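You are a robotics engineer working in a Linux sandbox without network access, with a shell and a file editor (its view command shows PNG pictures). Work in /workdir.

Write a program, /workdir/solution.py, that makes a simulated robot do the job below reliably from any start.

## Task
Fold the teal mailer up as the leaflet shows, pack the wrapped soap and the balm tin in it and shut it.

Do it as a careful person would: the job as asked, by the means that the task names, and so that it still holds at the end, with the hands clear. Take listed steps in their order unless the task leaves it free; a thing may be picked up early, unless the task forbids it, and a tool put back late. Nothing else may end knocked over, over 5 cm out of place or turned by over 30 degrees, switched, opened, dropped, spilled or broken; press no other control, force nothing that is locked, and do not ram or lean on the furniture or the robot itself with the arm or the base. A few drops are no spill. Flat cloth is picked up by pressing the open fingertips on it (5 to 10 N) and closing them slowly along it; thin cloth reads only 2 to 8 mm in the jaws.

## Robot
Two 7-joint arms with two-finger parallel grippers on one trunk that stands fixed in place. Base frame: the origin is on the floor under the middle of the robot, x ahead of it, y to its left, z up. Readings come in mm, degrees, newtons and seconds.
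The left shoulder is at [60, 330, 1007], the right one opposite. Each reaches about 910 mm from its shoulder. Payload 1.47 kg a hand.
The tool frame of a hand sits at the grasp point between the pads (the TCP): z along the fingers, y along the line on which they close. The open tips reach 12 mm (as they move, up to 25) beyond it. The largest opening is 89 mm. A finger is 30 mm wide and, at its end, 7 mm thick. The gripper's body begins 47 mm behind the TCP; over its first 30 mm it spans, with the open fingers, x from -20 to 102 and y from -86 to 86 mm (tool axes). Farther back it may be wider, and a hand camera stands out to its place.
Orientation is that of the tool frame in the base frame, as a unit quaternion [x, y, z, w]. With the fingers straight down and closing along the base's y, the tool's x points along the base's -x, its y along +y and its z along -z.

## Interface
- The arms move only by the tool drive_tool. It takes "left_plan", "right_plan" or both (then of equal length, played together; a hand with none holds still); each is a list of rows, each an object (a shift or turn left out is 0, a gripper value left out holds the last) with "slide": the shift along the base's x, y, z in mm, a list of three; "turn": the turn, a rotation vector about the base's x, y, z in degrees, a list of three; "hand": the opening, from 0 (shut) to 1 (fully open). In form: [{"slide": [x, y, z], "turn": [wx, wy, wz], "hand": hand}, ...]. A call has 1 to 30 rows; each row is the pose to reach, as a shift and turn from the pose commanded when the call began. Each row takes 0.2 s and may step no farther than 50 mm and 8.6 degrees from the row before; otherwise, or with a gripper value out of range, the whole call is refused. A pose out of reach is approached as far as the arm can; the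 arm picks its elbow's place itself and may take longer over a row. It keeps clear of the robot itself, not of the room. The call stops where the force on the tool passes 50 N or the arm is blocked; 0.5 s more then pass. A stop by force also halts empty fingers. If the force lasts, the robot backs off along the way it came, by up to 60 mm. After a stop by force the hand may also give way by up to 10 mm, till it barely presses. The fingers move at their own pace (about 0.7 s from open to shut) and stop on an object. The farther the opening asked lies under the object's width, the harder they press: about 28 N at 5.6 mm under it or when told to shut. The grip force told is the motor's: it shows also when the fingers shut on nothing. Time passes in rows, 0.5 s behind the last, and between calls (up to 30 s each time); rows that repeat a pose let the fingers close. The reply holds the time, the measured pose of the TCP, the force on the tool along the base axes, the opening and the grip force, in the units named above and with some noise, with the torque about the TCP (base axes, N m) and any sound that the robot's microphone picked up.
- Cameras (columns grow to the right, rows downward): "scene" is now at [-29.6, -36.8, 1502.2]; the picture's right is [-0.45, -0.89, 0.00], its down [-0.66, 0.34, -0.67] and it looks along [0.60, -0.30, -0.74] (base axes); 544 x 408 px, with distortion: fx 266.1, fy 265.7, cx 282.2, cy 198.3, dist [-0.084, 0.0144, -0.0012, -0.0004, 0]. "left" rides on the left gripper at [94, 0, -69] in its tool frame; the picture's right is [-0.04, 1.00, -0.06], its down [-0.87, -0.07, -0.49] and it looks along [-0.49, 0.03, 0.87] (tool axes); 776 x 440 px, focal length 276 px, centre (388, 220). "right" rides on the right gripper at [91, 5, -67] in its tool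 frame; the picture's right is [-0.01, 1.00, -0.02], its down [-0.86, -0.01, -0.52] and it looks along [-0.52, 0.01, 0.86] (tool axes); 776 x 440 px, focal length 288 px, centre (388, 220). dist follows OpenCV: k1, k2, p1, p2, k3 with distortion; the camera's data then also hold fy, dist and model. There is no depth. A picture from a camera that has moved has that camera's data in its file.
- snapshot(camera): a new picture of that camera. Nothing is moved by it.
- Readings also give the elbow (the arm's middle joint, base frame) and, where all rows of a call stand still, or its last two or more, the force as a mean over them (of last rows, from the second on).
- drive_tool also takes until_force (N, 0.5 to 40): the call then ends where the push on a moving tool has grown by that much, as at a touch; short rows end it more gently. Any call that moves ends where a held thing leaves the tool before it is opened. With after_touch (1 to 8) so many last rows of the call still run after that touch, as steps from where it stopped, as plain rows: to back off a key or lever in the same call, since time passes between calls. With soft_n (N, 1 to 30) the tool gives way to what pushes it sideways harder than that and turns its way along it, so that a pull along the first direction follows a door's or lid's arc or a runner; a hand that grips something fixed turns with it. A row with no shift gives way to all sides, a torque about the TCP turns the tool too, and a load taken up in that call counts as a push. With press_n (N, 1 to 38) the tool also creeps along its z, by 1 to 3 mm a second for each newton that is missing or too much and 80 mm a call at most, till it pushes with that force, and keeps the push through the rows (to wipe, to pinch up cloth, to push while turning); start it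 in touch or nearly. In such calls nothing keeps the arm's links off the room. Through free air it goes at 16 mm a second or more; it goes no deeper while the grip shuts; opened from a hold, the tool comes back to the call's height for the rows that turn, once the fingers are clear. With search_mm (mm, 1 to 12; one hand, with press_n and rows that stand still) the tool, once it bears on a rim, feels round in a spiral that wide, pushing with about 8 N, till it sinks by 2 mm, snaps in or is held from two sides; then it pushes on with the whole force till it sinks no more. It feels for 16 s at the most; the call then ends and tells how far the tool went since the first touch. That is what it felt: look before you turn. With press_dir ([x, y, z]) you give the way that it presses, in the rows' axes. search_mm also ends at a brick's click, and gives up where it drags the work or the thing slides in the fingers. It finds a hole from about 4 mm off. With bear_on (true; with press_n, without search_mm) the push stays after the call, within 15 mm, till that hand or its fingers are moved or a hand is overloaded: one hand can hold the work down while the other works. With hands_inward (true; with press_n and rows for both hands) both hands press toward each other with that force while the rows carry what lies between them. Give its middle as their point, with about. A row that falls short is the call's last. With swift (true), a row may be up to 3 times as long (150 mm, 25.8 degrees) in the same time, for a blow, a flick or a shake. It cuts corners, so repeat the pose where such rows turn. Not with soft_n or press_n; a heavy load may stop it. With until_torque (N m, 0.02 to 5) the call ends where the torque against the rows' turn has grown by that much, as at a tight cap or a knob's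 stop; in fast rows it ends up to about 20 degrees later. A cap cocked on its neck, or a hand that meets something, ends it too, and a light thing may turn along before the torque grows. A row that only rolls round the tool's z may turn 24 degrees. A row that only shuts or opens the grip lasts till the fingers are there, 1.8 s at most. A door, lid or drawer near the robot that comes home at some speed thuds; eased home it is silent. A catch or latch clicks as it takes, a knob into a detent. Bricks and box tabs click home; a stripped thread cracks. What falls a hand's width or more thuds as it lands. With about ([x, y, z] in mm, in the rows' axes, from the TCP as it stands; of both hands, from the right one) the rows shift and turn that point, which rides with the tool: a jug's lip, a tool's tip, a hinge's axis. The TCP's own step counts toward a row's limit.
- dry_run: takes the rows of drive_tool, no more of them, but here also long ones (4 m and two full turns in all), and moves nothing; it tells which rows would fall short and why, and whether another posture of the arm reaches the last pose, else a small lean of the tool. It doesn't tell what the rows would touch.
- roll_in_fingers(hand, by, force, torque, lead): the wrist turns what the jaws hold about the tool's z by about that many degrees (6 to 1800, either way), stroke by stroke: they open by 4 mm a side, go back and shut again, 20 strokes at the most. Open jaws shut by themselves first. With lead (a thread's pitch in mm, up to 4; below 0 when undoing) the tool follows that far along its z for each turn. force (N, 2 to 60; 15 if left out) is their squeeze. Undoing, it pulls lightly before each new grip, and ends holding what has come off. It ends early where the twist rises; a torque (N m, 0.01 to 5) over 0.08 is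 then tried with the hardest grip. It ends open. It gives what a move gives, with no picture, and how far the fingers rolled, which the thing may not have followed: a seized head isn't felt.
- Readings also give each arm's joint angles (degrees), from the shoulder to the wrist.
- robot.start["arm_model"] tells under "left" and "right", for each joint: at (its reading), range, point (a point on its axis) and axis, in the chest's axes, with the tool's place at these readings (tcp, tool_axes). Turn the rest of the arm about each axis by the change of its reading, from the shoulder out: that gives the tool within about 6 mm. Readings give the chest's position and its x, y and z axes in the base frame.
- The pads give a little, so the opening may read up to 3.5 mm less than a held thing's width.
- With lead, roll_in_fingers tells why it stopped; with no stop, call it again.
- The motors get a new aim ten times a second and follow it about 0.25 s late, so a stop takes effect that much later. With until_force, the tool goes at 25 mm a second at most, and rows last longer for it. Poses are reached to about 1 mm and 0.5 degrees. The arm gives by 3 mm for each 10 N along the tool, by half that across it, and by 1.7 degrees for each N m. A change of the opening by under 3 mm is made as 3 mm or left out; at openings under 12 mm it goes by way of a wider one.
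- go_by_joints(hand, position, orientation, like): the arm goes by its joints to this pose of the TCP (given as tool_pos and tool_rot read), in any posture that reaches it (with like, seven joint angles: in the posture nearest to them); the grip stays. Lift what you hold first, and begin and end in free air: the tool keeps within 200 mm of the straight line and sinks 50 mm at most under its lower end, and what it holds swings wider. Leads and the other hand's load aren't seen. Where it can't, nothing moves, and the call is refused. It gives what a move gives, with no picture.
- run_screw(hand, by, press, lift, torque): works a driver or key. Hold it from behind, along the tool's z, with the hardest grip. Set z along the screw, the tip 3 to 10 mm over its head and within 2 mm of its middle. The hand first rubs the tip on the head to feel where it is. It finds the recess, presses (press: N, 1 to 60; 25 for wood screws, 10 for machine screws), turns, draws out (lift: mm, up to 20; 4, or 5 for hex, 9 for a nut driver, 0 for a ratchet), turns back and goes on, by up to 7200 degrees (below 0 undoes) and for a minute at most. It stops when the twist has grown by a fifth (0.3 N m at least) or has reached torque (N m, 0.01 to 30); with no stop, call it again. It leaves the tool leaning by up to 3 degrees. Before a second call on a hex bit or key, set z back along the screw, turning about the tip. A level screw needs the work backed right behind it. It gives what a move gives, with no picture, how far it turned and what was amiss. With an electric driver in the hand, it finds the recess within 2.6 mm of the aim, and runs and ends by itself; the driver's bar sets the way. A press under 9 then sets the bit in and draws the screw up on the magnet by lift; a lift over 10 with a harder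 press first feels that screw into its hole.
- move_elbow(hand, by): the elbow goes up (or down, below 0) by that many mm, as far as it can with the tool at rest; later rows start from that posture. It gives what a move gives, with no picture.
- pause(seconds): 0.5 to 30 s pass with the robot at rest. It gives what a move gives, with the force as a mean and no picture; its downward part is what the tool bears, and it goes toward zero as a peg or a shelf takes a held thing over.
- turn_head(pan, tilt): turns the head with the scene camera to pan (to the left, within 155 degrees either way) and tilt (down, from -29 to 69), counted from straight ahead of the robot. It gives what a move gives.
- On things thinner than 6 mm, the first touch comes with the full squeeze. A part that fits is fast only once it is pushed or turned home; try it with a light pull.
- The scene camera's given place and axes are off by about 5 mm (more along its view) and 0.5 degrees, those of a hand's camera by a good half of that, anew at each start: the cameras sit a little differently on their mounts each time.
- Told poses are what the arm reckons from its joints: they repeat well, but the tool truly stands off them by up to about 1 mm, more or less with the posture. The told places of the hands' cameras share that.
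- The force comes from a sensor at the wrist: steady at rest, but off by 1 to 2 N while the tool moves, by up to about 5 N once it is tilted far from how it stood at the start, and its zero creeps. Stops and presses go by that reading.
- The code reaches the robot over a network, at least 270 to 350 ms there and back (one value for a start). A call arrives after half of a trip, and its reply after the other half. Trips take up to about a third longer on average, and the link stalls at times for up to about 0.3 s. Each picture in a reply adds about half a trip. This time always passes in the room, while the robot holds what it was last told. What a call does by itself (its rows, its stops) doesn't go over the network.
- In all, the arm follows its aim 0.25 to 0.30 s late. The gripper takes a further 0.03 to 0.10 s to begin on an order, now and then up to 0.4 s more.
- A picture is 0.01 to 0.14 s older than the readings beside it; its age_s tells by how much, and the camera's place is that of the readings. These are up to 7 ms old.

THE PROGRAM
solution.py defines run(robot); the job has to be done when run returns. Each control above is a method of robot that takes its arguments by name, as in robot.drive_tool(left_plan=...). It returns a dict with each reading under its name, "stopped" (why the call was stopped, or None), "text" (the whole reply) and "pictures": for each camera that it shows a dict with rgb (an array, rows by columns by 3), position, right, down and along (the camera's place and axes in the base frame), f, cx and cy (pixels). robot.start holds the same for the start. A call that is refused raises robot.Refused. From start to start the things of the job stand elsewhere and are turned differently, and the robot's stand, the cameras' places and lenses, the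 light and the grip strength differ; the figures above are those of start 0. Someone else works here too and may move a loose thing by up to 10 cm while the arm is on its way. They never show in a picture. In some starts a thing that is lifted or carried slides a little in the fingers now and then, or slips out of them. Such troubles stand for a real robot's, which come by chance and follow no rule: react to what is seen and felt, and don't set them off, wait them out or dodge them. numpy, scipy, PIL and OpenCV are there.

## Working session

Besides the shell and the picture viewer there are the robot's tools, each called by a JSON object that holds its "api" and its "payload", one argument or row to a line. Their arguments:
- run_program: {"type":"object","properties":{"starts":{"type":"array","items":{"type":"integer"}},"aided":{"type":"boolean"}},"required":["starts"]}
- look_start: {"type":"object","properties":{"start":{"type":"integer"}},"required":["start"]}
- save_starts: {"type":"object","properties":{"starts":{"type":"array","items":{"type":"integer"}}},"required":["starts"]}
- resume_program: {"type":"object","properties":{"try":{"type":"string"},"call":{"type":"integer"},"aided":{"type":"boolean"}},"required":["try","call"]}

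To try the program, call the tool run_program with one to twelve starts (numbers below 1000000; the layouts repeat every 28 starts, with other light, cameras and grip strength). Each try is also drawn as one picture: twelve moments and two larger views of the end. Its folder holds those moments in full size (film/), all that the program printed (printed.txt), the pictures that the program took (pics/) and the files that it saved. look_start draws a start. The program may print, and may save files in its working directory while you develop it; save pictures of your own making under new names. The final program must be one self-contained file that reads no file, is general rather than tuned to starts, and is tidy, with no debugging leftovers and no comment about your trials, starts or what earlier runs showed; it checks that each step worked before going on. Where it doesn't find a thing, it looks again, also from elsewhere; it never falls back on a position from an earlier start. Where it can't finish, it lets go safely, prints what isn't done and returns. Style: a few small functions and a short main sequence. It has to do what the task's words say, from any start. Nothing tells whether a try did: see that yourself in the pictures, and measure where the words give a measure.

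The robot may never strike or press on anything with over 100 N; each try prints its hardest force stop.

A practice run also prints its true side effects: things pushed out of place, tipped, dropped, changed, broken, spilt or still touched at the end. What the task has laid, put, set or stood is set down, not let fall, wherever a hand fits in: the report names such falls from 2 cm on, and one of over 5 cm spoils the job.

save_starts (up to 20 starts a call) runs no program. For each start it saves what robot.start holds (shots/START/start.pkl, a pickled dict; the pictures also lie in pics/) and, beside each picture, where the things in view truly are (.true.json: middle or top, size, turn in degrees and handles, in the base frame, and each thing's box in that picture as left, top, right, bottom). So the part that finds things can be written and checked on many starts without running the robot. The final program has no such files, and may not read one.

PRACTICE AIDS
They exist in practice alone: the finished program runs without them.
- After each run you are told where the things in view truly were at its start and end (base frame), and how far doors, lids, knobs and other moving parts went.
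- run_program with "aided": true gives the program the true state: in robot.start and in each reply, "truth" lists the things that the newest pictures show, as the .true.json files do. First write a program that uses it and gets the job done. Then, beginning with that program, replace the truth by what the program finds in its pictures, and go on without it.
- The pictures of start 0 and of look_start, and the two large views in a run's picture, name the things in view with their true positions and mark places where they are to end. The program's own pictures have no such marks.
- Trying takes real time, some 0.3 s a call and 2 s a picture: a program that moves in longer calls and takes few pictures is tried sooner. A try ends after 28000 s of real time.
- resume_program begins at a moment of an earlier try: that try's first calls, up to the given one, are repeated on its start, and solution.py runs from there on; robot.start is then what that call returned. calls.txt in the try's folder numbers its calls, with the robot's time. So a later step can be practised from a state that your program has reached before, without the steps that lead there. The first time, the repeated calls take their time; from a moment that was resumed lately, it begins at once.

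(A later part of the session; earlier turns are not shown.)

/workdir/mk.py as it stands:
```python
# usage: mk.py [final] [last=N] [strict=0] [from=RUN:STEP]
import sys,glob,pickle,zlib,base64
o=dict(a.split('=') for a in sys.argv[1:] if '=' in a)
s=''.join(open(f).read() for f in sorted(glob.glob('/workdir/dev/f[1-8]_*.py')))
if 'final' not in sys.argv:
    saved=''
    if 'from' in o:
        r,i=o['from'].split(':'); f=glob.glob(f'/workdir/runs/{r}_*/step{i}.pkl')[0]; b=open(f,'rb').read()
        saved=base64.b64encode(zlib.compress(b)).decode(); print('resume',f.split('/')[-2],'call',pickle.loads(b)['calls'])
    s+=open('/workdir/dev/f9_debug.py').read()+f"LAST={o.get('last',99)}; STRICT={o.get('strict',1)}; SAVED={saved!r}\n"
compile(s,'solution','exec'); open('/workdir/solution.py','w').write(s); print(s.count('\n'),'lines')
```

```bash
cd /workdir/dev && cat f3_table.py f4_arms.py
```

```text
# ---------------------------------------------------------------- the table and the goods

SOAP, TIN = 'wrapped soap', 'balm tin'
GOODS_HEIGHT = 19
Item = namedtuple('Item', 'centre heading width length')


def label_mask(view, name):
    """The soap is known by its purple band, the tin by its teal lid."""
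    green, blue = cv2.split(view.hue)
    if name == SOAP:
        return np.float32((blue - 2 * green > 0.42) & (blue - green > 0.1))
    return np.float32((green > 0.2) & (view.rgb[..., 1] > 30))


def find_labels(view, mailer, name, height):
    """The blobs in one view that have the colour, size and shape of an item's label."""
    spots = grid(np.arange(150, 1000, 2), np.arange(-800, 600, 2), height)
    mask = np.uint8(view.at(label_mask(view, name), mailer.state, spots) > 0.5)
    mask = cv2.morphologyEx(mask, cv2.MORPH_CLOSE, np.ones((3, 3)))
    for outline in cv2.findContours(mask, cv2.RETR_LIST, cv2.CHAIN_APPROX_NONE)[0]:
        if not 30 < len(outline) < 300 or cv2.contourArea(outline, True) > 0:
            continue
        hull = cv2.convexHull(np.float32(spots[outline[:, 0, 1], outline[:, 0, 0], :2]))
        centre, sides, angle = cv2.minAreaRect(hull)
        short, long = min(sides) + 2, max(sides) + 2
        if name == SOAP and 62 < long < 92 and 10 < short < 28:
            yield Item(np.r_[centre, height], angle + 90 * (sides[1] > sides[0]), 0.65 * long, long)
        elif name == TIN and 40 < long < 60 and short > 0.85 * long and cv2.contourArea(hull) < 0.87 * np.prod(sides):
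            yield Item(np.r_[centre, height], None, long + 6, long + 6)


class Table:
    """A map of the table top: where it is bare, where its edges run, and where the goods lie."""

    CELL = 4

    def __init__(self):
        self.spots = grid(np.arange(0, 1100, self.CELL), np.arange(-850, 750, self.CELL), 0)
        self.wood, self.bare = np.zeros((2, *self.spots.shape[:2]), bool)
        self.goods = {}

    def survey(self, views, mailer):
        """Adds the wood that these views of the flat card show, and finds the front and right edge."""
        spots = self.spots + (0, 0, mailer['z'])
        card = panel_at(mailer.local(spots)) < len(PANELS)
        apart = ndimage.distance_transform_edt(~card) * self.CELL
        for view in views:
            hue = cv2.GaussianBlur(view.at(view.hue, mailer.state, spots), (0, 0), 1)
            red = view.at(view.rgb, mailer.state, spots)[..., 0]
            around = (view.at(view.layers, mailer.state, spots)[..., 1] > 0.5) & (apart > 12) & (apart < 45)
            if around.sum() > 300:
                wood = np.median(hue[around], 0)
                alike = np.linalg.norm(hue - wood, axis=-1) < np.linalg.norm(wood) / 3
                self.wood |= ndimage.binary_opening(alike & (red > 0.55 * np.median(red[around])), iterations=2)
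        self.bare |= self.wood | (apart < 10)
        patches = ndimage.label(self.bare)[0]
        top = self.spots[self.wood & (patches == np.median(patches[card]))][::3]
        lean = min(np.arange(-44, 45, 0.5), key=lambda a: -((top - top.mean(0)) @ turn(0, 0, a)).min(0).sum())
        self.axes = turn(0, 0, lean)
        self.corner = (top @ self.axes).min(0)

    def inside(self, points):
        """How far points lie behind the front edge, and how far from the wall along the right edge."""
        return np.moveaxis(points @ self.axes - self.corner, -1, 0)[:2]

    def near_goods(self, margin):
        near = np.zeros_like(self.bare)
        for item in self.goods.values():
            along, across, _ = np.abs((self.spots - item.centre) @ turn(0, 0, item.heading or 0)).transpose(2, 0, 1)
            if item.heading is None:
                along = across = np.hypot(along, across)
            near |= (along < item.length / 2 + margin) & (across < item.width / 2 + margin)
        return near

    def spot_goods(self, views, mailer, height):
        """Notes the goods that lie on the table in these views, and returns their names."""
        seen = {}
        for view, name in itertools.product(views, (SOAP, TIN)):
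            for item in find_labels(view, mailer, name, height + GOODS_HEIGHT):
                apart = np.linalg.norm((self.spots - item.centre)[..., :2], axis=-1)
                distance = np.linalg.norm(item.centre - view.picture['position'])
                on_wood = self.bare[(apart > 50) & (apart < 80)].mean() > 0.55
                if on_wood and distance < seen.get(name, np.inf):
                    self.goods[name], seen[name] = item, distance
        return set(seen)


PIVOT = np.array([0, 48, 0])


def facing_yaw(points, shoulders):
    """The yaw at which a mailer at these points has its front midway between the two arms."""
    return (heading(points - shoulders[RIGHT]) + heading(points - shoulders[LEFT])) / 2 - 90


def slide_costs(table, shoulders, yaw):
    """For each place of the flat card's pivot: the cost of passing through it, and of folding there."""
    spots = table.spots[::2, ::2]
    behind_edge, from_wall = table.inside(spots)
    goods = table.near_goods(8)[::2, ::2]
    fixed = ndimage.binary_opening(~table.bare & ~table.near_goods(20), iterations=2)[::2, ::2]
    fixed = ndimage.binary_dilation(fixed & (behind_edge > 25) | (from_wall < 0))
    edge = behind_edge < 10
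    line = np.arange(-44, 45) * 2 * table.CELL
    around = grid(line, line, 0) @ turn(0, 0, yaw) + PIVOT

    def under(cost, zone):
        return cv2.filter2D(np.float32(cost), -1, np.float32(zone), borderType=cv2.BORDER_REPLICATE).clip(0)

    def zone(side, x0, x1, y0, y1):
        return (side * around[..., 0] > x0) & (side * around[..., 0] < x1) & (around[..., 1] > y0) & (around[..., 1] < y1)

    close = ndimage.binary_dilation(fixed | goods, iterations=2)
    passing = under(10 * fixed + 2 * goods + 0.1 * close + 0.01 * edge, panel_at(around) < len(PANELS))
    passing += under(edge, zone(RIGHT, -80, 80, -45, 110))
    centres = spots - turn(0, 0, yaw) @ PIVOT
    folding = 6 * passing + 0.5 * (yaw - facing_yaw(centres, shoulders)) ** 2
    for side, shoulder in shoulders.items():
        reach = np.linalg.norm((centres - shoulder)[..., :2], axis=-1)
        far_reach = np.linalg.norm((centres + turn(0, 0, yaw) @ (side * 104, 232, 0) - shoulder)[..., :2], axis=-1)
        fingers = zone(side, 80, 128, 210, 255) | zone(-side, 0, 45, -140, -115)
        leading = 20 * under(fixed | goods | edge, fingers) + 5 * under(fixed, zone(side, 100, 325, -120, 110))
        folding += 0.1 * ((460 - reach).clip(0) ** 2 + (reach - 690).clip(0) ** 2)
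        folding += (leading_side(centres) == side) * (leading + 0.2 * (far_reach - 670).clip(0) ** 2)
    return passing + 1, folding


def leading_side(centres):
    """The hand that does the work at the far end of the card."""
    return np.where(centres[..., 1] < 0, RIGHT, LEFT)


def plan_slide(table, mailer, shoulders):
    """The cheapest way for the flat card to a good place to fold it, as rows of x, y and yaw."""
    aim = facing_yaw(mailer.origin, shoulders) - mailer['yaw']
    turns = np.arange(min(aim, 0) // 4 - 4, max(aim, 0) // 4 + 6)
    yaws = mailer['yaw'] + 4 * turns
    window = np.s_[30:100, 45:150]
    passing, folding = np.stack([[cost[window] for cost in slide_costs(table, shoulders, yaw)] for yaw in yaws], 1)
    spots = table.spots[::2, ::2][window]
    nodes = np.arange(passing.size).reshape(passing.shape)
    links = np.hstack([[np.delete(nodes, end, axis).ravel() for end in (0, -1)] for axis in range(3)])
    graph = sparse.coo_matrix((passing.ravel()[links].mean(0), links), shape=(nodes.size, nodes.size))
    pivot = mailer.origin + turn(0, 0, mailer['yaw']) @ PIVOT
    first = nodes[turns == 0].ravel()[np.linalg.norm(spots - pivot, axis=-1).argmin()]
    costs, before = dijkstra(graph, directed=False, indices=first, return_predecessors=True)
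    way = [np.argmin(costs + folding.ravel())]
    while way[0] != first:
        way.insert(0, before[way[0]])
    layers, rows, columns = np.unravel_index(way, nodes.shape)
    pivots = spots[rows, columns] + pivot - spots[rows[0], columns[0]]
    return np.array([(*(spot - turn(0, 0, yaw) @ PIVOT)[:2], yaw) for spot, yaw in zip(pivots, yaws[layers])])


# ---------------------------------------------------------------- the arms
# A hand's pose is seven numbers: the point between the fingertips (x, y, z), the heading of the
# side that carries the camera, the lean of the hand towards x and towards y, and the opening.

WIDEST = 88.8
OUTWARD, BACKWARD, FORWARD = 0, 90, 270  # where the camera stands, in the mailer's frame
DOWN = [0, 0, -1]


def tip_reach(opening):
    """How far the fingertips reach beyond the TCP."""
    return np.sqrt(55 ** 2 - (opening / 2 - 8.95) ** 2) - 30


def tool_pose(pose):
    axes = turn(-pose[5], pose[4], 0) @ turn(0, 0, pose[3]) @ turn(180, 0, 0)
    return pose[:3] - axes[:, 2] * tip_reach(pose[6]), axes


def raised(pose, by):
    return pose + (0, 0, by, 0, 0, 0, 0)


def opened(pose, opening):
    return np.r_[pose[:6], opening]


class Chain:
    """The joints of one arm."""

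    def __init__(self, start, side):
        model, chest = start['arm_model'][HAND[side]], np.array(start['chest position'])
        self.side, self.rest, self.limits = side, np.array(model['at']), np.array(model['range'])
        self.points, self.axes = chest + model['point'], unit(np.array(model['axis']))
        self.tcp, self.tool_axes = chest + model['tcp'], np.array(model['tool_axes']).T

    def forward(self, joints):
        """The tool's place and axes, and each joint's place and axis."""
        rotation, shift, points, axes = np.eye(3), np.zeros(3), [], []
        for point, axis, angle in zip(self.points, self.axes, joints - self.rest):
            points.append(rotation @ point + shift)
            axes.append(rotation @ axis)
            bend = turn(*axis * angle)
            rotation, shift = rotation @ bend, shift + rotation @ (point - bend @ point)
        return rotation @ self.tcp + shift, rotation @ self.tool_axes, np.array(points), np.array(axes)

    def solve(self, pose):
        """Joint angles for a pose, with the elbow up, and by how much they miss it."""
        place, tool_axes = tool_pose(pose)
        bearing = heading(place - self.points[0])
        joints = np.array([self.side * bearing, 10, 0, 110, 0, 60, self.side * (bearing - pose[3])])
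        for tidying in [0.3] * 30 + [0] * 8:
            tcp, now, points, axes = self.forward(joints)
            miss = np.r_[(place - tcp) / 300, Rotation.from_matrix(tool_axes @ now.T).as_rotvec()]
            slopes = np.vstack([np.cross(axes, tcp - points).T / 300, axes.T])
            change = slopes.T @ np.linalg.solve(slopes @ slopes.T + 1e-3 * np.eye(6), miss)
            twist = np.radians(joints) * (0, 0, 1, 0, 0.3, 0, 0.05)
            change -= tidying * (twist - np.linalg.pinv(slopes) @ slopes @ twist)
            joints = np.clip(joints + np.degrees(change) / max(1, np.abs(change).max() / 0.4),
                             self.limits[:, 0] + (2, 2, 2, 33, 2, 2, 2), self.limits[:, 1] - 2)
        return joints, 300 * np.linalg.norm(miss)


class Hand:
    """One hand: the pose last commanded, what it holds, and its moves."""

    def __init__(self, cell, side):
        self.cell, self.side, self.name = cell, side, HAND[side]
        self.chain = Chain(cell.robot.start, side)
        self.shoulder = self.chain.points[0]
        self.holding = None
        self.pose = np.r_[0, 0, 0, self.bearing(self.read('tool_pos')), 0, 0, self.read('opening')]
        self.sync()

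    def read(self, name):
        return np.array(self.cell.reply[f'{self.name}_{name}'], float)

    def bearing(self, point):
        return heading(point - self.shoulder)

    def reach(self, point):
        return np.linalg.norm((point - self.shoulder)[:2])

    def sync(self, turned=True):
        """Takes the measured pose for the commanded one, as after a stop or a press."""
        if turned:
            axes = Rotation.from_quat(self.read('tool_rot')).as_matrix()
            lean = -unit(axes[:2, 2]) * np.degrees(np.arcsin(np.linalg.norm(axes[:2, 2])))
            camera = wrapped(heading(turn(lean[1], -lean[0], 0) @ axes[:, 0]), self.pose[3])
            self.pose = np.r_[self.pose[:3], camera, lean, self.pose[6]]
        self.pose = self.pose + np.r_[self.read('tool_pos') - tool_pose(self.pose)[0], 0, 0, 0, 0]

    def at(self, x, y, z, camera, lean=(0, 0), opening=0):
        """A pose given in the mailer's frame, as for the right hand."""
        mailer = self.cell.mailer
        axes = turn(0, 0, mailer['yaw']) * (self.side, 1, 1)
        camera = mailer['yaw'] + 90 + self.side * (camera - 90)
        return np.r_[mailer.origin + axes @ (x, y, z), camera, axes[:2, :2] @ lean, opening]

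    def tips(self):
        """Where the fingertips are, in the mailer's frame, as for the right hand."""
        along = Rotation.from_quat(self.read('tool_rot')).apply([0, 0, tip_reach(self.read('opening'))])
        return self.cell.mailer.local(self.read('tool_pos') + along) * (self.side, 1, 1)

    def force(self):
        return self.read('ft_force') @ turn(0, 0, self.cell.mailer['yaw']) * (self.side, 1, 1)

    def go(self, *poses, **options):
        return self.cell.drive({self: poses}, **options)

    def stay(self, rows, **options):
        self.go(*[self.pose] * rows, **options)

    def grip(self, opening):
        self.go(*[opened(self.pose, opening)] * 4)
        return self.read('opening')

    def touch(self, depth, force=3):
        """Goes down gently; tells whether it met something."""
        return self.go(raised(self.pose, -depth), step=1, until_force=force)

    def rise(self, height):
        self.go(raised(self.pose, max(0, self.cell.mailer['z'] + height - self.pose[2])))
        self.sync()

    def travel(self, pose, height):
        """Goes up, over and down to a pose in free air."""
        if self.pose[2] < self.cell.mailer['z'] + height - 5:
            self.rise(height)
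        above = raised(pose, max(0, self.cell.mailer['z'] + height - pose[2]))
        self.go(above, above, pose, pose)
        self.sync()

    def swing(self, pose):
        """Goes to a pose by the joints, which also brings the elbow up; the grip stays."""
        pose = opened(pose, self.pose[6])
        place, axes = tool_pose(pose)
        self.cell.reply = self.cell.robot.go_by_joints(
            hand=self.name, position=place.tolist(), orientation=Rotation.from_matrix(axes).as_quat().tolist(),
            like=self.chain.solve(pose)[0].tolist())
        self.pose = pose
        self.sync()
        if self.cell.reply['stopped']:
            raise Failed(self.cell.reply['stopped'])

    def park(self, camera=None):
        """Goes to wait beside the box, and turns the camera there if asked."""
        pose = self.at(175, -30, 165 - self.cell.lift, camera or 0)
        self.travel(np.r_[pose[:3], self.pose[3], 0, 0, 0], 110 - self.cell.lift)
        if camera is not None:
            self.swing(pose)


def rows_along(paths, step):
    """Cuts the hands' paths into rows short enough for drive_tool."""
    rows = [np.array([hand.pose for hand in paths])]
    for poses in zip(*paths.values()):
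        start, change = rows[-1], np.array(poses) - rows[-1]
        shifts = np.linalg.norm(change[:, :3], axis=1) / step
        turns = (np.abs(change[:, 3]) + np.linalg.norm(change[:, 4:6], axis=1)) / 8
        count = int(np.ceil(max(1, *shifts, *turns)))
        rows += [start + change * (i + 1) / count for i in range(count)]
    return np.array(rows[1:])


def plan_for(hand, poses):
    """The rows of drive_tool that take a hand through these poses."""
    start, start_axes = tool_pose(hand.pose)
    plan = []
    for before, pose in zip([hand.pose, *poses], poses):
        place, axes = tool_pose(pose)
        plan.append({'slide': (place - start).tolist(),
                     'turn': Rotation.from_matrix(axes @ start_axes.T).as_rotvec(degrees=True).tolist()})
        if abs(pose[6] - before[6]) > 1e-6:
            plan[-1]['hand'] = float(np.clip(pose[6] / WIDEST, 0, 1))
    return plan


class Cell:
    """The robot together with what it knows of the table and the mailer."""

    def __init__(self, robot):
        self.robot, self.reply = robot, robot.start
        self.mailer, self.table = Mailer(), Table()
        self.hands = {side: Hand(self, side) for side in HAND}
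        self.shoulders = {side: hand.shoulder for side, hand in self.hands.items()}
        self.lift = 0
        self.clicks = 0

    def drive(self, paths, step=30, **options):
        """Takes one hand or both through lists of poses; tells whether a touch ended the move."""
        rows = rows_along(paths, step)
        while len(rows):
            plans = {f'{hand.name}_plan': plan_for(hand, rows[:30, i]) for i, hand in enumerate(paths)}
            self.reply = self.robot.drive_tool(**plans, **options)
            stopped, text = self.reply['stopped'], self.reply['text']
            self.clicks += sum(line.count('click') for line in text.splitlines() if line.startswith('heard'))
            for hand, pose in zip(paths, rows[:30][-1]):
                hand.pose = pose
                if stopped or 'press_n' in options:
                    hand.sync(turned=False)
            if not stopped:
                rows = rows[30:]
            elif 'left the tool' in stopped and not any(hand.holding for hand in paths):
                rows = rows[max(1, int(re.search(r'in row (\d+)', text).group(1)) - 1):]
                for hand in paths:
                    hand.pose = opened(hand.pose, hand.read('opening'))
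            elif 'until_force' in options and 'left the tool' not in stopped:
                return True
            else:
                raise Failed(stopped)
        return False

    def wait(self, seconds):
        self.reply = self.robot.pause(seconds=seconds)

    def view(self, camera):
        return View(camera, self.robot.snapshot(camera=camera)['pictures'][camera])

    def look(self, *creases):
        """Finds the mailer again. Each crease comes with the angles that it may have by now."""
        mailer = self.mailer
        views = [self.view('scene')] + [self.view(hand.name) for hand in self.hands.values() if hand.holding != 'down']
        for name, angles in creases:
            mailer.expect(name, angles[0], 8)
        for name, angles in creases:
            mailer.gauge(views, name, angles)
        for name in PANELS:
            if name != 'floor' and mailer.doubt(name) > 0.02:
                mailer.expect(name, mailer[name], max(3, mailer.doubt(name)))
        for name, doubt in (('x', 10), ('y', 10), ('yaw', 4)):
            mailer.expect(name, mailer[name], doubt)
        before = mailer.state, mailer.spread.copy()
        if mailer.fit(views) < 80 or mailer.cover(views, mailer.state)[1] > 0.1:
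            mailer.state, mailer.spread = before
            mailer.search(views, mailer['yaw'] + np.arange(-48, 49, 12))
            if mailer.fit(views) < 80 or mailer.cover(views, mailer.state)[1] > 0.1:
                raise Failed('the mailer is not where or how it should be')
        return views
```

```bash
cd /workdir/dev && cat f5_fold.py f7_run.py f9_debug.py mk.py
```

```text
# ---------------------------------------------------------------- laying the flat card ready

def standby_pose(hand, from_wall=150):
    """A place above the hand's side of the flat card, from which its camera looks down on it."""
    mailer, table = hand.cell.mailer, hand.cell.table
    point = mailer.origin + turn(0, 0, mailer['yaw']) @ PIVOT + table.axes @ (0, -240 * hand.side, 170)
    point += table.axes[:, 1] * max(0, from_wall - table.inside(point)[1])
    point += table.axes[:, 0] * (np.clip(hand.reach(point), 450, 590) - hand.reach(point))
    return np.r_[point, hand.bearing(point), 0, 0, 0]


def look_at_table(cell):
    views = cell.look()
    cell.table.survey(views, cell.mailer)
    cell.table.spot_goods(views, cell.mailer, cell.mailer['z'])


def find_card(cell):
    """Finds the flat card, turning the head if need be, and maps the table around it."""
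    views = [View(camera, picture) for camera, picture in cell.robot.start['pictures'].items()]
    for pan in (0, -40, 40, None):
        cell.mailer = Mailer()
        cell.mailer.search(views, np.arange(-270, 90, 12))
        if cell.mailer.fit(views) > 200 and cell.mailer.cover(views, cell.mailer.state)[1] < 0.1:
            cell.table.survey(views, cell.mailer)
            cell.table.spot_goods(views, cell.mailer, cell.mailer['z'])
            return True
        if pan is not None:
            cell.robot.turn_head(pan=pan, tilt=52)
            views = [cell.view(camera) for camera in ('scene', 'left', 'right')]
    return False


def calibrate(cell):
    """Looks again with both hands turned round and feels the card, which tells the cameras' errors."""
    left, right = cell.hands[LEFT], cell.hands[RIGHT]
    away = cell.table.axes[:, 1] * max(0, 220 - cell.table.inside(right.pose[:3])[1])
    unwind = np.clip(right.bearing(right.pose[:3]) - right.pose[3], -30, 30)
    cell.drive({left: [opened(left.pose, 0)], right: [opened(right.pose + np.r_[away, unwind, 0, 0, 0], 0)]})
    left.swing(standby_pose(left))
    right.swing(standby_pose(right, from_wall=260))
    look_at_table(cell)
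    hand = cell.hands[int(leading_side(cell.mailer.origin))]
    cell.hands[-hand.side].travel(standby_pose(cell.hands[-hand.side]), 170)
    hand.travel(np.r_[cell.mailer.origin + (0, 0, 18), hand.bearing(cell.mailer.origin), 0, 0, 0], 100)
    felt = hand.touch(32)
    if felt:
        hand.stay(4, press_n=3, press_dir=DOWN)
        cell.mailer.measure('z', cell.mailer['z'] + hand.tips()[2] - THICK, 0.3)
    hand.travel(standby_pose(hand), 100)
    look_at_table(cell)
    return felt


def slide_poses(hand, way):
    """The poses of a hand whose open fingertips ride on the side flap on its own side of the card."""
    flap = hand.side * np.sign(-sin(way[len(way) // 2, 2]) or 1)
    points = np.c_[way[:, :2] + 122 * flap * np.c_[cos(way[:, 2]), sin(way[:, 2])], [hand.cell.mailer['z']] * len(way)]
    middle = len(way) // 2
    cameras = way[:, 2] - way[middle, 2] + wrapped(way[middle, 2], hand.bearing(points[middle]) + 20 * hand.side, 180)
    return np.c_[points, cameras, [(0, 0, 82)] * len(way)]


def slide_stroke(cell, way):
    hand = min(cell.hands.values(), key=lambda hand: max(abs(hand.reach(pose[:3]) - 500) for pose in slide_poses(hand, way)))
    poses = slide_poses(hand, way)
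    cell.hands[-hand.side].travel(standby_pose(cell.hands[-hand.side]), 170)
    hand.travel(np.r_[raised(poses[0], 110)[:3], hand.pose[3:6], 82], 110)
    hand.swing(raised(poses[0], 110))
    hand.travel(raised(poses[0], 10), 10)
    hand.touch(14)
    hand.stay(4, press_n=14, press_dir=DOWN, bear_on=True)
    hand.go(*(hand.pose + poses - poses[0]), press_n=14, press_dir=DOWN, bear_on=True)
    hand.stay(5, press_n=1, press_dir=DOWN, soft_n=1)
    hand.rise(110)
    hand.swing(np.r_[hand.pose[:3], hand.bearing(hand.pose[:3]), 0, 0, 0])
    hand.travel(standby_pose(hand), 110)


def lay_ready(cell):
    """Slides the flat card, stroke by stroke, to where both hands can work on it."""
    for _ in range(10):
        way = plan_slide(cell.table, cell.mailer, cell.shoulders)
        if np.linalg.norm(way[-1, :2] - way[0, :2]) < 13 and abs(way[-1, 2] - way[0, 2]) < 5:
            return True
        slide_stroke(cell, ndimage.uniform_filter1d(np.r_[way[:1], way[:20], way[:20][-1:]], 3, 0, mode='nearest'))
        look_at_table(cell)
    return False


# ---------------------------------------------------------------- holding the work

def hold_down(hand, x, y, camera, lean):
    """Pins the card to the table with the shut fingers."""
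    hand.park(camera)
    hand.travel(hand.at(x, y, 18, camera, lean), 100)
    if not hand.touch(22):
        raise Failed('no card under the holding hand')
    hand.holding = 'down'
    hand.stay(10, press_n=35, press_dir=DOWN, bear_on=True, soft_n=2)
    hand.stay(3, press_n=35, press_dir=DOWN, bear_on=True)


def hold_ears(hand):
    """Pinches the tips of the two ears on its side and draws them down, so that both walls stand upright."""
    if hand.holding == 'ears':
        return

    def at(x, z, opening):
        return hand.at(x, -z * sin(5), z, FORWARD, (0, -5), opening)

    hand.park(FORWARD)
    hand.travel(at(97, 70, 24), 110)
    hand.go(at(97, 24, 24), step=6, until_force=12)
    hand.go(*[at(97, 23, 0)] * 4)
    hand.holding = 'ears'
    if not 1.5 < hand.read('opening') < 6:
        raise Failed('the ears are not between the fingers')
    hand.go(at(90, 23, 0), step=3)
    hand.go(at(90, 4, 0), step=1.5, until_force=8)
    hand.cell.mailer.expect('front', 89, 3)
    hand.cell.mailer.expect('back', 89, 3)


def hold_wall(hand, y, z):
    """Grips the finished side wall."""
    if hand.holding == 'wall':
        return

    def at(height, opening):
        return hand.at(89.5, y - (height - z) * sin(8), height, FORWARD, (0, -8), opening)

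    hand.park(FORWARD)
    hand.travel(at(80, 30), 100)
    hand.go(at(z, 30), step=6, until_force=8)
    hand.holding = 'wall'
    if not 6 < hand.grip(0) < 14:
        raise Failed('the side wall is not between the fingers')


def carry(hand, lift, shift=(0, 0), yaw=0):
    """Moves the box that this hand grips: to a height above the table, and by a shift and a turn."""
    cell, mailer = hand.cell, hand.cell.mailer
    change = np.r_[shift, lift - cell.lift]
    point = mailer.origin + change + turn(0, 0, yaw) @ (hand.pose[:3] - mailer.origin)
    hand.go(np.r_[point, hand.pose[3] + yaw, turn(0, 0, yaw)[:2, :2] @ hand.pose[4:6], hand.pose[6]], step=6)
    for name, by in zip(('x', 'y', 'z', 'yaw'), (*change, yaw)):
        mailer.state[name] += by
    cell.lift = lift


def let_go(hand):
    """Ends whatever hold the hand has, with the work standing on the table, and withdraws."""
    if hand.holding == 'down':
        hand.stay(8, press_n=1, press_dir=DOWN, soft_n=1)
    elif hand.holding in ('ears', 'wall'):
        if hand.cell.lift:
            carry(hand, 0)
        hand.holding = None
        hand.grip(22)
    hand.holding = None
    hand.park()


# ---------------------------------------------------------------- folding the tray

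class Flap:
    """The poses of a shut hand that pushes a flap round its crease, with a finger's narrow side."""

    def __init__(self, hand, crease, outward, length, camera, lean=(0, 0)):
        self.hand, self.crease, self.outward = hand, np.r_[crease, 0], np.r_[outward, 0]
        self.length, self.camera, self.lean = length, camera, np.array(lean)

    def at(self, out, z, leaning=0):
        return self.hand.at(*self.crease + (out + 15) * self.outward + (0, 0, z), self.camera, self.lean * leaning)

    def pushing(self, angle, overlap, preload):
        """The fingertip reaches by overlap past the flap's edge, and is aimed by preload into it."""
        if angle <= 90:
            out, z = self.length * cos(angle), self.length * sin(angle) - overlap
        else:
            out, z = (self.length - overlap) * cos(angle), (self.length - overlap) * sin(angle)
        z = max(z + THICK / 2 * (1 - cos(angle)), min(overlap, 1))
        return self.at(out + THICK / 2 * sin(angle) - preload, z, np.clip((angle - 35) / 25, 0, 1))

    def swing(self, start, end, overlap, preload=2):
        angles = np.linspace(start, end, int(abs(end - start) / 3) + 2)
        self.hand.go(*[self.pushing(a, overlap, np.interp(a, (15, 50), (preload, 2))) for a in angles])

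    def pry(self, force, angle):
        """Presses on the edge of the flat flap and lifts it by friction, so that it keeps a slight rise."""
        hand, inward = self.hand, self.at(0, 0) - self.at(1, 0)
        hand.travel(self.at(self.length + 8, 6), 80)
        hand.touch(12, force=2)
        gap = 8
        for _ in range(4):
            missing = force - hand.force() @ self.outward
            if missing > 1:
                hand.go(hand.pose, hand.pose + inward * (gap + 0.5 * missing), step=1, press_n=3, press_dir=DOWN, bear_on=True)
            gap = 0
        start = hand.pose - self.pushing(0, 0, 0)
        hand.go(*[start + self.pushing(a, 0, 0) for a in np.linspace(0, angle, 27)[1:]])
        hand.cell.wait(3)
        hand.go(self.at(self.length + 14, self.length * sin(angle / 2)), self.at(self.length + 14, 8), step=10)
        hand.sync()
        hand.go(self.at(self.length + 5, 1), step=3)


def fold_front(cell, lead):
    holder, worker = cell.hands[lead], cell.hands[-lead]
    worker.park(FORWARD - 5)
    hold_down(holder, 35, 0, BACKWARD, (22, 12))
    cell.look()
    flap = Flap(worker, (22, -HALF_WIDTH), (0, -1), 58.2, FORWARD - 5)
    flap.pry(12, 24)
    flap.swing(1, 90, 7, preload=6)
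    flap.swing(93, 138, 12, preload=0)
    cell.wait(8)
    worker.go(flap.at(3, 50), flap.at(45, 50), step=10)
    worker.park()
    let_go(holder)
    cell.look(('front', (82, 60, 35, 5)))
    return cell.mailer['front'] > 70


def raise_back(cell, lead):
    """Lifts the back wall with the lid on it half way, by the far edge of a wing."""
    holder, worker = cell.hands[-lead], cell.hands[lead]
    worker.park(75)
    hold_down(holder, 35, 25, 255, (15, -10))
    cell.look()
    flap = Flap(worker, (104, HALF_WIDTH), (0, 1), 153, 75, (15, 0))
    flap.pry(8, 34)
    flap.swing(1, 88, 5, preload=6)
    cell.wait(3)
    worker.go(*[flap.pushing(a, 5, 0) for a in range(80, 39, -10)], flap.at(165, 85), step=25)
    worker.go(worker.at(190, 200, 110, 75))
    worker.park()
    let_go(holder)
    cell.look(('back', (38, 20, 5, 60, 80)), ('lid', (4,)))
    return cell.mailer['back'] > 25


def fold_back(cell, lead):
    holder, worker = cell.hands[-lead], cell.hands[lead]
    worker.park(75)
    hold_down(holder, 185, 0, 240, (12, -4))
    cell.look()
    flap = Flap(worker, (104, HALF_WIDTH), (0, 1), 153, 75, (15, 0))
    worker.go(worker.at(190, 215, 80, 75), flap.at(160, 50))
    worker.sync()
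    flap.swing(36, 144, 32)
    cell.wait(8)
    worker.go(*[flap.pushing(a, 32, 0) for a in range(140, 59, -10)], worker.at(190, 140, 110, 75), step=25)
    worker.park()
    cell.look(('back', (81, 60, 38)))
    return cell.mailer['back'] > 70


def fold_ear(hand, end):
    """Pushes the back (end=1) or front (end=-1) ear well past square, so that it stays turned in."""
    camera, lean = (-15, (28, -26)) if end > 0 else (OUTWARD, (15, 0))

    def at(x, y, z=30):
        return hand.at(x, end * y, z, camera, lean)

    hand.go(at(172, 88, 70), at(156, 88), at(136, 88))
    hand.sync()
    hand.go(at(136, 70), at(133, 52), at(121, 37), at(105, 26), step=7)
    hand.go(at(88, 23), at(80, 26), at(75, 29), step=4)
    hand.cell.wait(5)
    hand.go(at(95, 15), at(140, 10, 38), at(175, 10, 75), step=20)


def hold_aloft(cell, side):
    """Lifts the box by the ears of one side, and turns it to face the robot."""
    holder, mailer = cell.hands[side], cell.mailer
    if holder.holding != 'ears':
        let_go(cell.hands[-side])
        holder.park(FORWARD)
        cell.look()
        hold_ears(holder)
    nearest = min(hand.reach(mailer.origin) for hand in cell.hands.values())
    shift = turn(0, 0, mailer['yaw']) @ (0, np.clip(470 - nearest, 0, 60), 0)
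    carry(holder, 45, shift[:2], facing_yaw(mailer.origin + shift, cell.shoulders) - mailer['yaw'])


def fold_ears(cell, side, aloft):
    holder, worker = cell.hands[-side], cell.hands[side]
    if aloft:
        hold_aloft(cell, -side)
    elif holder.holding != 'down':
        hold_down(holder, 185, 0, 240, (12, -4))
    worker.park(OUTWARD)
    cell.look()
    fold_ear(worker, 1)
    fold_ear(worker, -1)
    ears = [('back ear', side), ('front ear', side)]
    cell.look(*[(ear, (80, 45, 5)) for ear in ears])
    worker.park()
    return min(cell.mailer[ear] for ear in ears) > 60


def raise_side(cell, side):
    """Bends the outer wall up; the box is held aloft so that a finger gets under the flap."""
    worker = cell.hands[side]
    hold_aloft(cell, -side)
    worker.park(255)
    cell.look()

    def at(angle, radius, overlap):
        return worker.at(HALF_LENGTH + 15 + radius * cos(angle), -8, radius * sin(angle) - overlap, 255)

    worker.travel(at(0, 135, 10), 75)
    worker.go(at(0, 119, 10), step=2)
    worker.go(*[at(a, 118, np.interp(a, (0, 45, 90), (10, 12, 18))) for a in range(2, 107, 2)])
    cell.wait(3)
    worker.go(*[at(a, 125, 18) for a in range(100, 39, -10)], at(40, 145, 0), step=25)
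    worker.park()
    cell.look((('outer', side), (49, 25, 0)), (('top', side), (17,)), (('inner', side), (1,)))
    return cell.mailer['outer', side] > 35


def roll_inner_wall(hand):
    """Tips the inner wall over the ears with a finger's back, then pinches it down against them."""
    def at(x, z, opening=45):
        return hand.at(x, -8 - z * sin(4), z, FORWARD, (0, -4), opening)

    def on_inner_wall(angle):
        top = min(90, 0.65 * angle)
        return (HALF_LENGTH - 7 * sin(top) - 38 * sin(angle) + THICK / 2 * cos(angle),
                61 + 7 * cos(top) + 38 * cos(angle) + THICK / 2 * sin(angle))

    hand.travel(at(185, 90, 0), 125)
    hand.go(at(150, 100, 0), at(120, 106, 0), at(125, 108), at(125, 108), step=8)
    hand.go(*[at(x + 29, z) for x, z in map(on_inner_wall, range(0, 91, 15))], step=5)
    hand.go(*[at((x + 97) / 2, z, 97 - x) for x, z in map(on_inner_wall, range(105, 151, 15))], step=4)
    hand.go(at(82, 10, 31), step=3)
    hand.go(at(84, 10, 24), at(86, 10, 17), at(88, 10, 10), *[at(89, 10, 0)] * 3)
    hand.go(*[at(89.5, 10, 12.5)] * 3)
    hand.go(*[at(89.5, 10, 24)] * 3, at(89.5, 75, 24))
    hand.go(*[at(87, 75, 0)] * 3, at(87, 70, 0))


def lock_side(cell, side, other_done):
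    """Rolls the inner wall in and presses on its top till the tabs click into the floor."""
    holder, worker = cell.hands[-side], cell.hands[side]
    if other_done:
        hold_wall(holder, -8, 25)
        let_go(worker)
    else:
        hold_ears(holder)
        carry(holder, 0)
    worker.park(FORWARD)
    cell.look()
    cell.clicks = 0
    roll_inner_wall(worker)
    if worker.touch(14):
        worker.stay(6, press_n=8, press_dir=DOWN, bear_on=True)
        worker.stay(6, press_n=16, press_dir=DOWN)
    worker.park()
    locked = cell.clicks >= 2
    for panel, sprung in (('outer', 50), ('top', 50), ('inner', 50)):
        cell.mailer.expect((panel, side), 90 if locked else sprung, 0.01 if locked else 20)
    cell.look()
    return locked


# ---------------------------------------------------------------- the job

def clear_hands(cell):
    """Takes the working hand out of the way first, then the holding one."""
    for hand in sorted(cell.hands.values(), key=lambda hand: hand.holding is not None):
        let_go(hand)


def attempt(cell, step, *arguments):
    """Runs a step until its own check passes, three times at the most."""
    for _ in range(3):
        try:
            if step(cell, *arguments):
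                return True
            clear_hands(cell)
        except (Failed, cell.robot.Refused) as trouble:
            print(f'{step.__name__}: {trouble}')
            clear_hands(cell)
    return False


def steps(cell):
    yield 'find the mailer', find_card
    yield 'measure the table', calibrate
    yield 'lay the card ready', lay_ready
    lead = int(leading_side(cell.mailer.origin))
    yield 'fold the front wall', fold_front, lead
    yield 'raise the back wall', raise_back, lead
    yield 'fold the back wall', fold_back, lead
    for side in (lead, -lead):
        yield f'turn in the {HAND[side]} ears', fold_ears, side, side != lead
    for side in (-lead, lead):
        yield f'raise the {HAND[side]} outer wall', raise_side, side
    for side in (lead, -lead):
        yield f'lock the {HAND[side]} inner wall', lock_side, side, side != lead


def run(robot):
    cell = Cell(robot)
    for what, step, *arguments in steps(cell):
        if not attempt(cell, step, *arguments):
            print(f'Not done: could not {what}, so the mailer is not packed and shut.')
            return
    print('The mailer is folded, packed and shut.')


# ================================================================ DEV ONLY
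import pickle, sys, traceback, base64, zlib
LOG = open('log.txt', 'w'); TRUTH = {}; FRESH = set(); CALLS = [0]; CELL = [None]
def log(*a, show=False):
    s = ' '.join(str(x) for x in a).replace(', ', ','); LOG.write(s + '\n'); LOG.flush()
    if show: print(s)
def r1(v, n=1): return (np.round(v, n) + 0.0).tolist() if n else np.round(v).astype(int).tolist()
def note(r):
    FRESH.clear(); tr = r.get('truth') or []
    for t in (tr.get('things', []) if isinstance(tr, dict) else tr): TRUTH[t['name']] = t; FRESH.add(t['name'])
def angles():
    ab = lambda n: ''.join(w[0] for w in n.split()[2:])
    return ' '.join(f"{ab(n)}={TRUTH[n]['now']:.0f}" for n in sorted(FRESH) if 'now' in TRUTH[n] and n.startswith('teal') and abs(TRUTH[n]['now']) >= 2.5 and abs(TRUTH[n]['now'] - 90) > 2.5)
def off():
    if 'teal mailer' not in FRESH: return ''
    t = TRUTH['teal mailer']; m = CELL[0].mailer
    return f"D{r1(m.local(np.array(t['centre']) - (0, 0, 1.5)), 0)} {wrapped(t['yaw'] - m['yaw']):.0f}" + (f" t{t['tilt']:.0f}" if t['tilt'] else '')
class Spy:
    def __init__(s, robot): s.r = robot; s.start = robot.start; s.Refused = robot.Refused; note(robot.start)
    def __getattr__(s, name):
        def call(**kw):
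            r = getattr(s.r, name)(**kw); CALLS[0] += 1; note(r); c = CELL[0]
            if name == 'snapshot' or c is None: return r
            c.reply = r
            fs = [f for f in traceback.extract_stack() if f.name not in ('call', 'drive', 'go', 'stay', 'wait')]
            where = '/'.join(f'{f.name}:{f.lineno}' if i else f.name for i, f in enumerate(fs[-2:]))
            odd = [l for l in r['text'].split('\n') if not l.startswith(('left_', 'right_', 'chest', 'head', 'clock', 'left joints', 'right joints', 'stops so far', 'hardest press')) and 'changed by as much' not in l and 'push stays' not in l] + [l for l in r['text'].split('\n') if l.startswith('heard')]
            hs = [h for h in c.hands.values() if h.name + '_plan' in kw or kw.get('hand') == h.name]
            log(f"#{CALLS[0]} {r['clock']:.0f}s {where}", *[f"{h.name[0]}{r1(h.tips())} F{r1(h.force())} o{h.read('opening'):.0f} q{r1(h.read('joint angles'), 0)}" for h in hs], angles(), off())
            if odd and 'went by' not in odd[0]: log(f'  !#{CALLS[0]} {where}', ' | '.join(dict.fromkeys(odd))[:170], show=not odd[0].startswith('heard: click'))
            return r
        return call
_look = Cell.look
def look(self, *creases):
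    pickle.dump((self.mailer.state, self.mailer.spread, creases, {h.name: h.holding for h in self.hands.values()}), open(f'look{CALLS[0]:03d}.pkl', 'wb'))
    n = CALLS[0]
    try:
        views = _look(self, *creases); return views
    finally:
        m = self.mailer
        log(f'  look{n}', r1([m['x'], m['y'], m['z'], m['yaw']]), '+-', r1([m.doubt(k) for k in ('x', 'y', 'yaw')]), ' '.join(f"{k if isinstance(k, str) else k[0] + HAND[k[1]][0].upper()}={m[k]:.0f}" for k in PANELS if k != 'floor' and m.doubt(k) > .02), '|', angles(), off())
Cell.look = look
_view = Cell.view
def view(self, camera):
    old = set(FRESH) if camera != 'scene' else set(); v = _view(self, camera); FRESH.update(old); return v
Cell.view = view
def run(robot):
    spy = Spy(robot); first = 0
    if SAVED:
        S = pickle.loads(zlib.decompress(base64.b64decode(SAVED))); first = S['index']; CALLS[0] = S['calls']
        spy.start = {**S['start'], **spy.pause(seconds=0.5)}
    cell = CELL[0] = Cell(spy)
    if SAVED:
        cell.mailer.state, cell.mailer.spread = S['mailer']; cell.lift = S['lift']; cell.lead = S.get('lead')
        cell.table.__dict__.update(S['table']); cell.table.goods = {n: Item(*i) for n, i in S['goods'].items()}
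        for k, h in cell.hands.items(): h.pose, h.holding = S['hands'][k]
    for i, (what, step, *arguments) in enumerate(steps(cell)):
        if i < first: continue
        pickle.dump(dict(index=i, calls=CALLS[0], start={k: spy.start[k] for k in ('arm_model', 'chest position')}, mailer=(cell.mailer.state, cell.mailer.spread), lift=cell.lift, lead=getattr(cell, 'lead', None),
                         table={k: v for k, v in cell.table.__dict__.items() if k not in ('spots', 'goods')}, goods={n: tuple(v) for n, v in cell.table.goods.items()},
                         hands={k: (h.pose, h.holding) for k, h in cell.hands.items()}), open(f'step{i}.pkl', 'wb'))
        if i >= LAST: break
        log(f'== {i} {what} call {CALLS[0]}')
        def checked(*a):
            ok = step(*a)
            if not ok: log(f'CHECK FAILED {i} {what} #{CALLS[0]}', angles(), off(), show=True)
            return ok
        checked.__name__ = f'{i} {step.__name__}'
        if STRICT:
            try: ok = checked(cell, *arguments)
            except (Failed, robot.Refused) as e: log(f'FAILED {i} {what} #{CALLS[0]}', str(e)[:150], show=True); ok = False
        else: ok = attempt(cell, checked, *arguments)
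        if not ok: break
    else: i = 'ALL'
    log('END', i, f'#{CALLS[0]}', angles(), off(), show=True)cat: mk.py: No such file or directory
```

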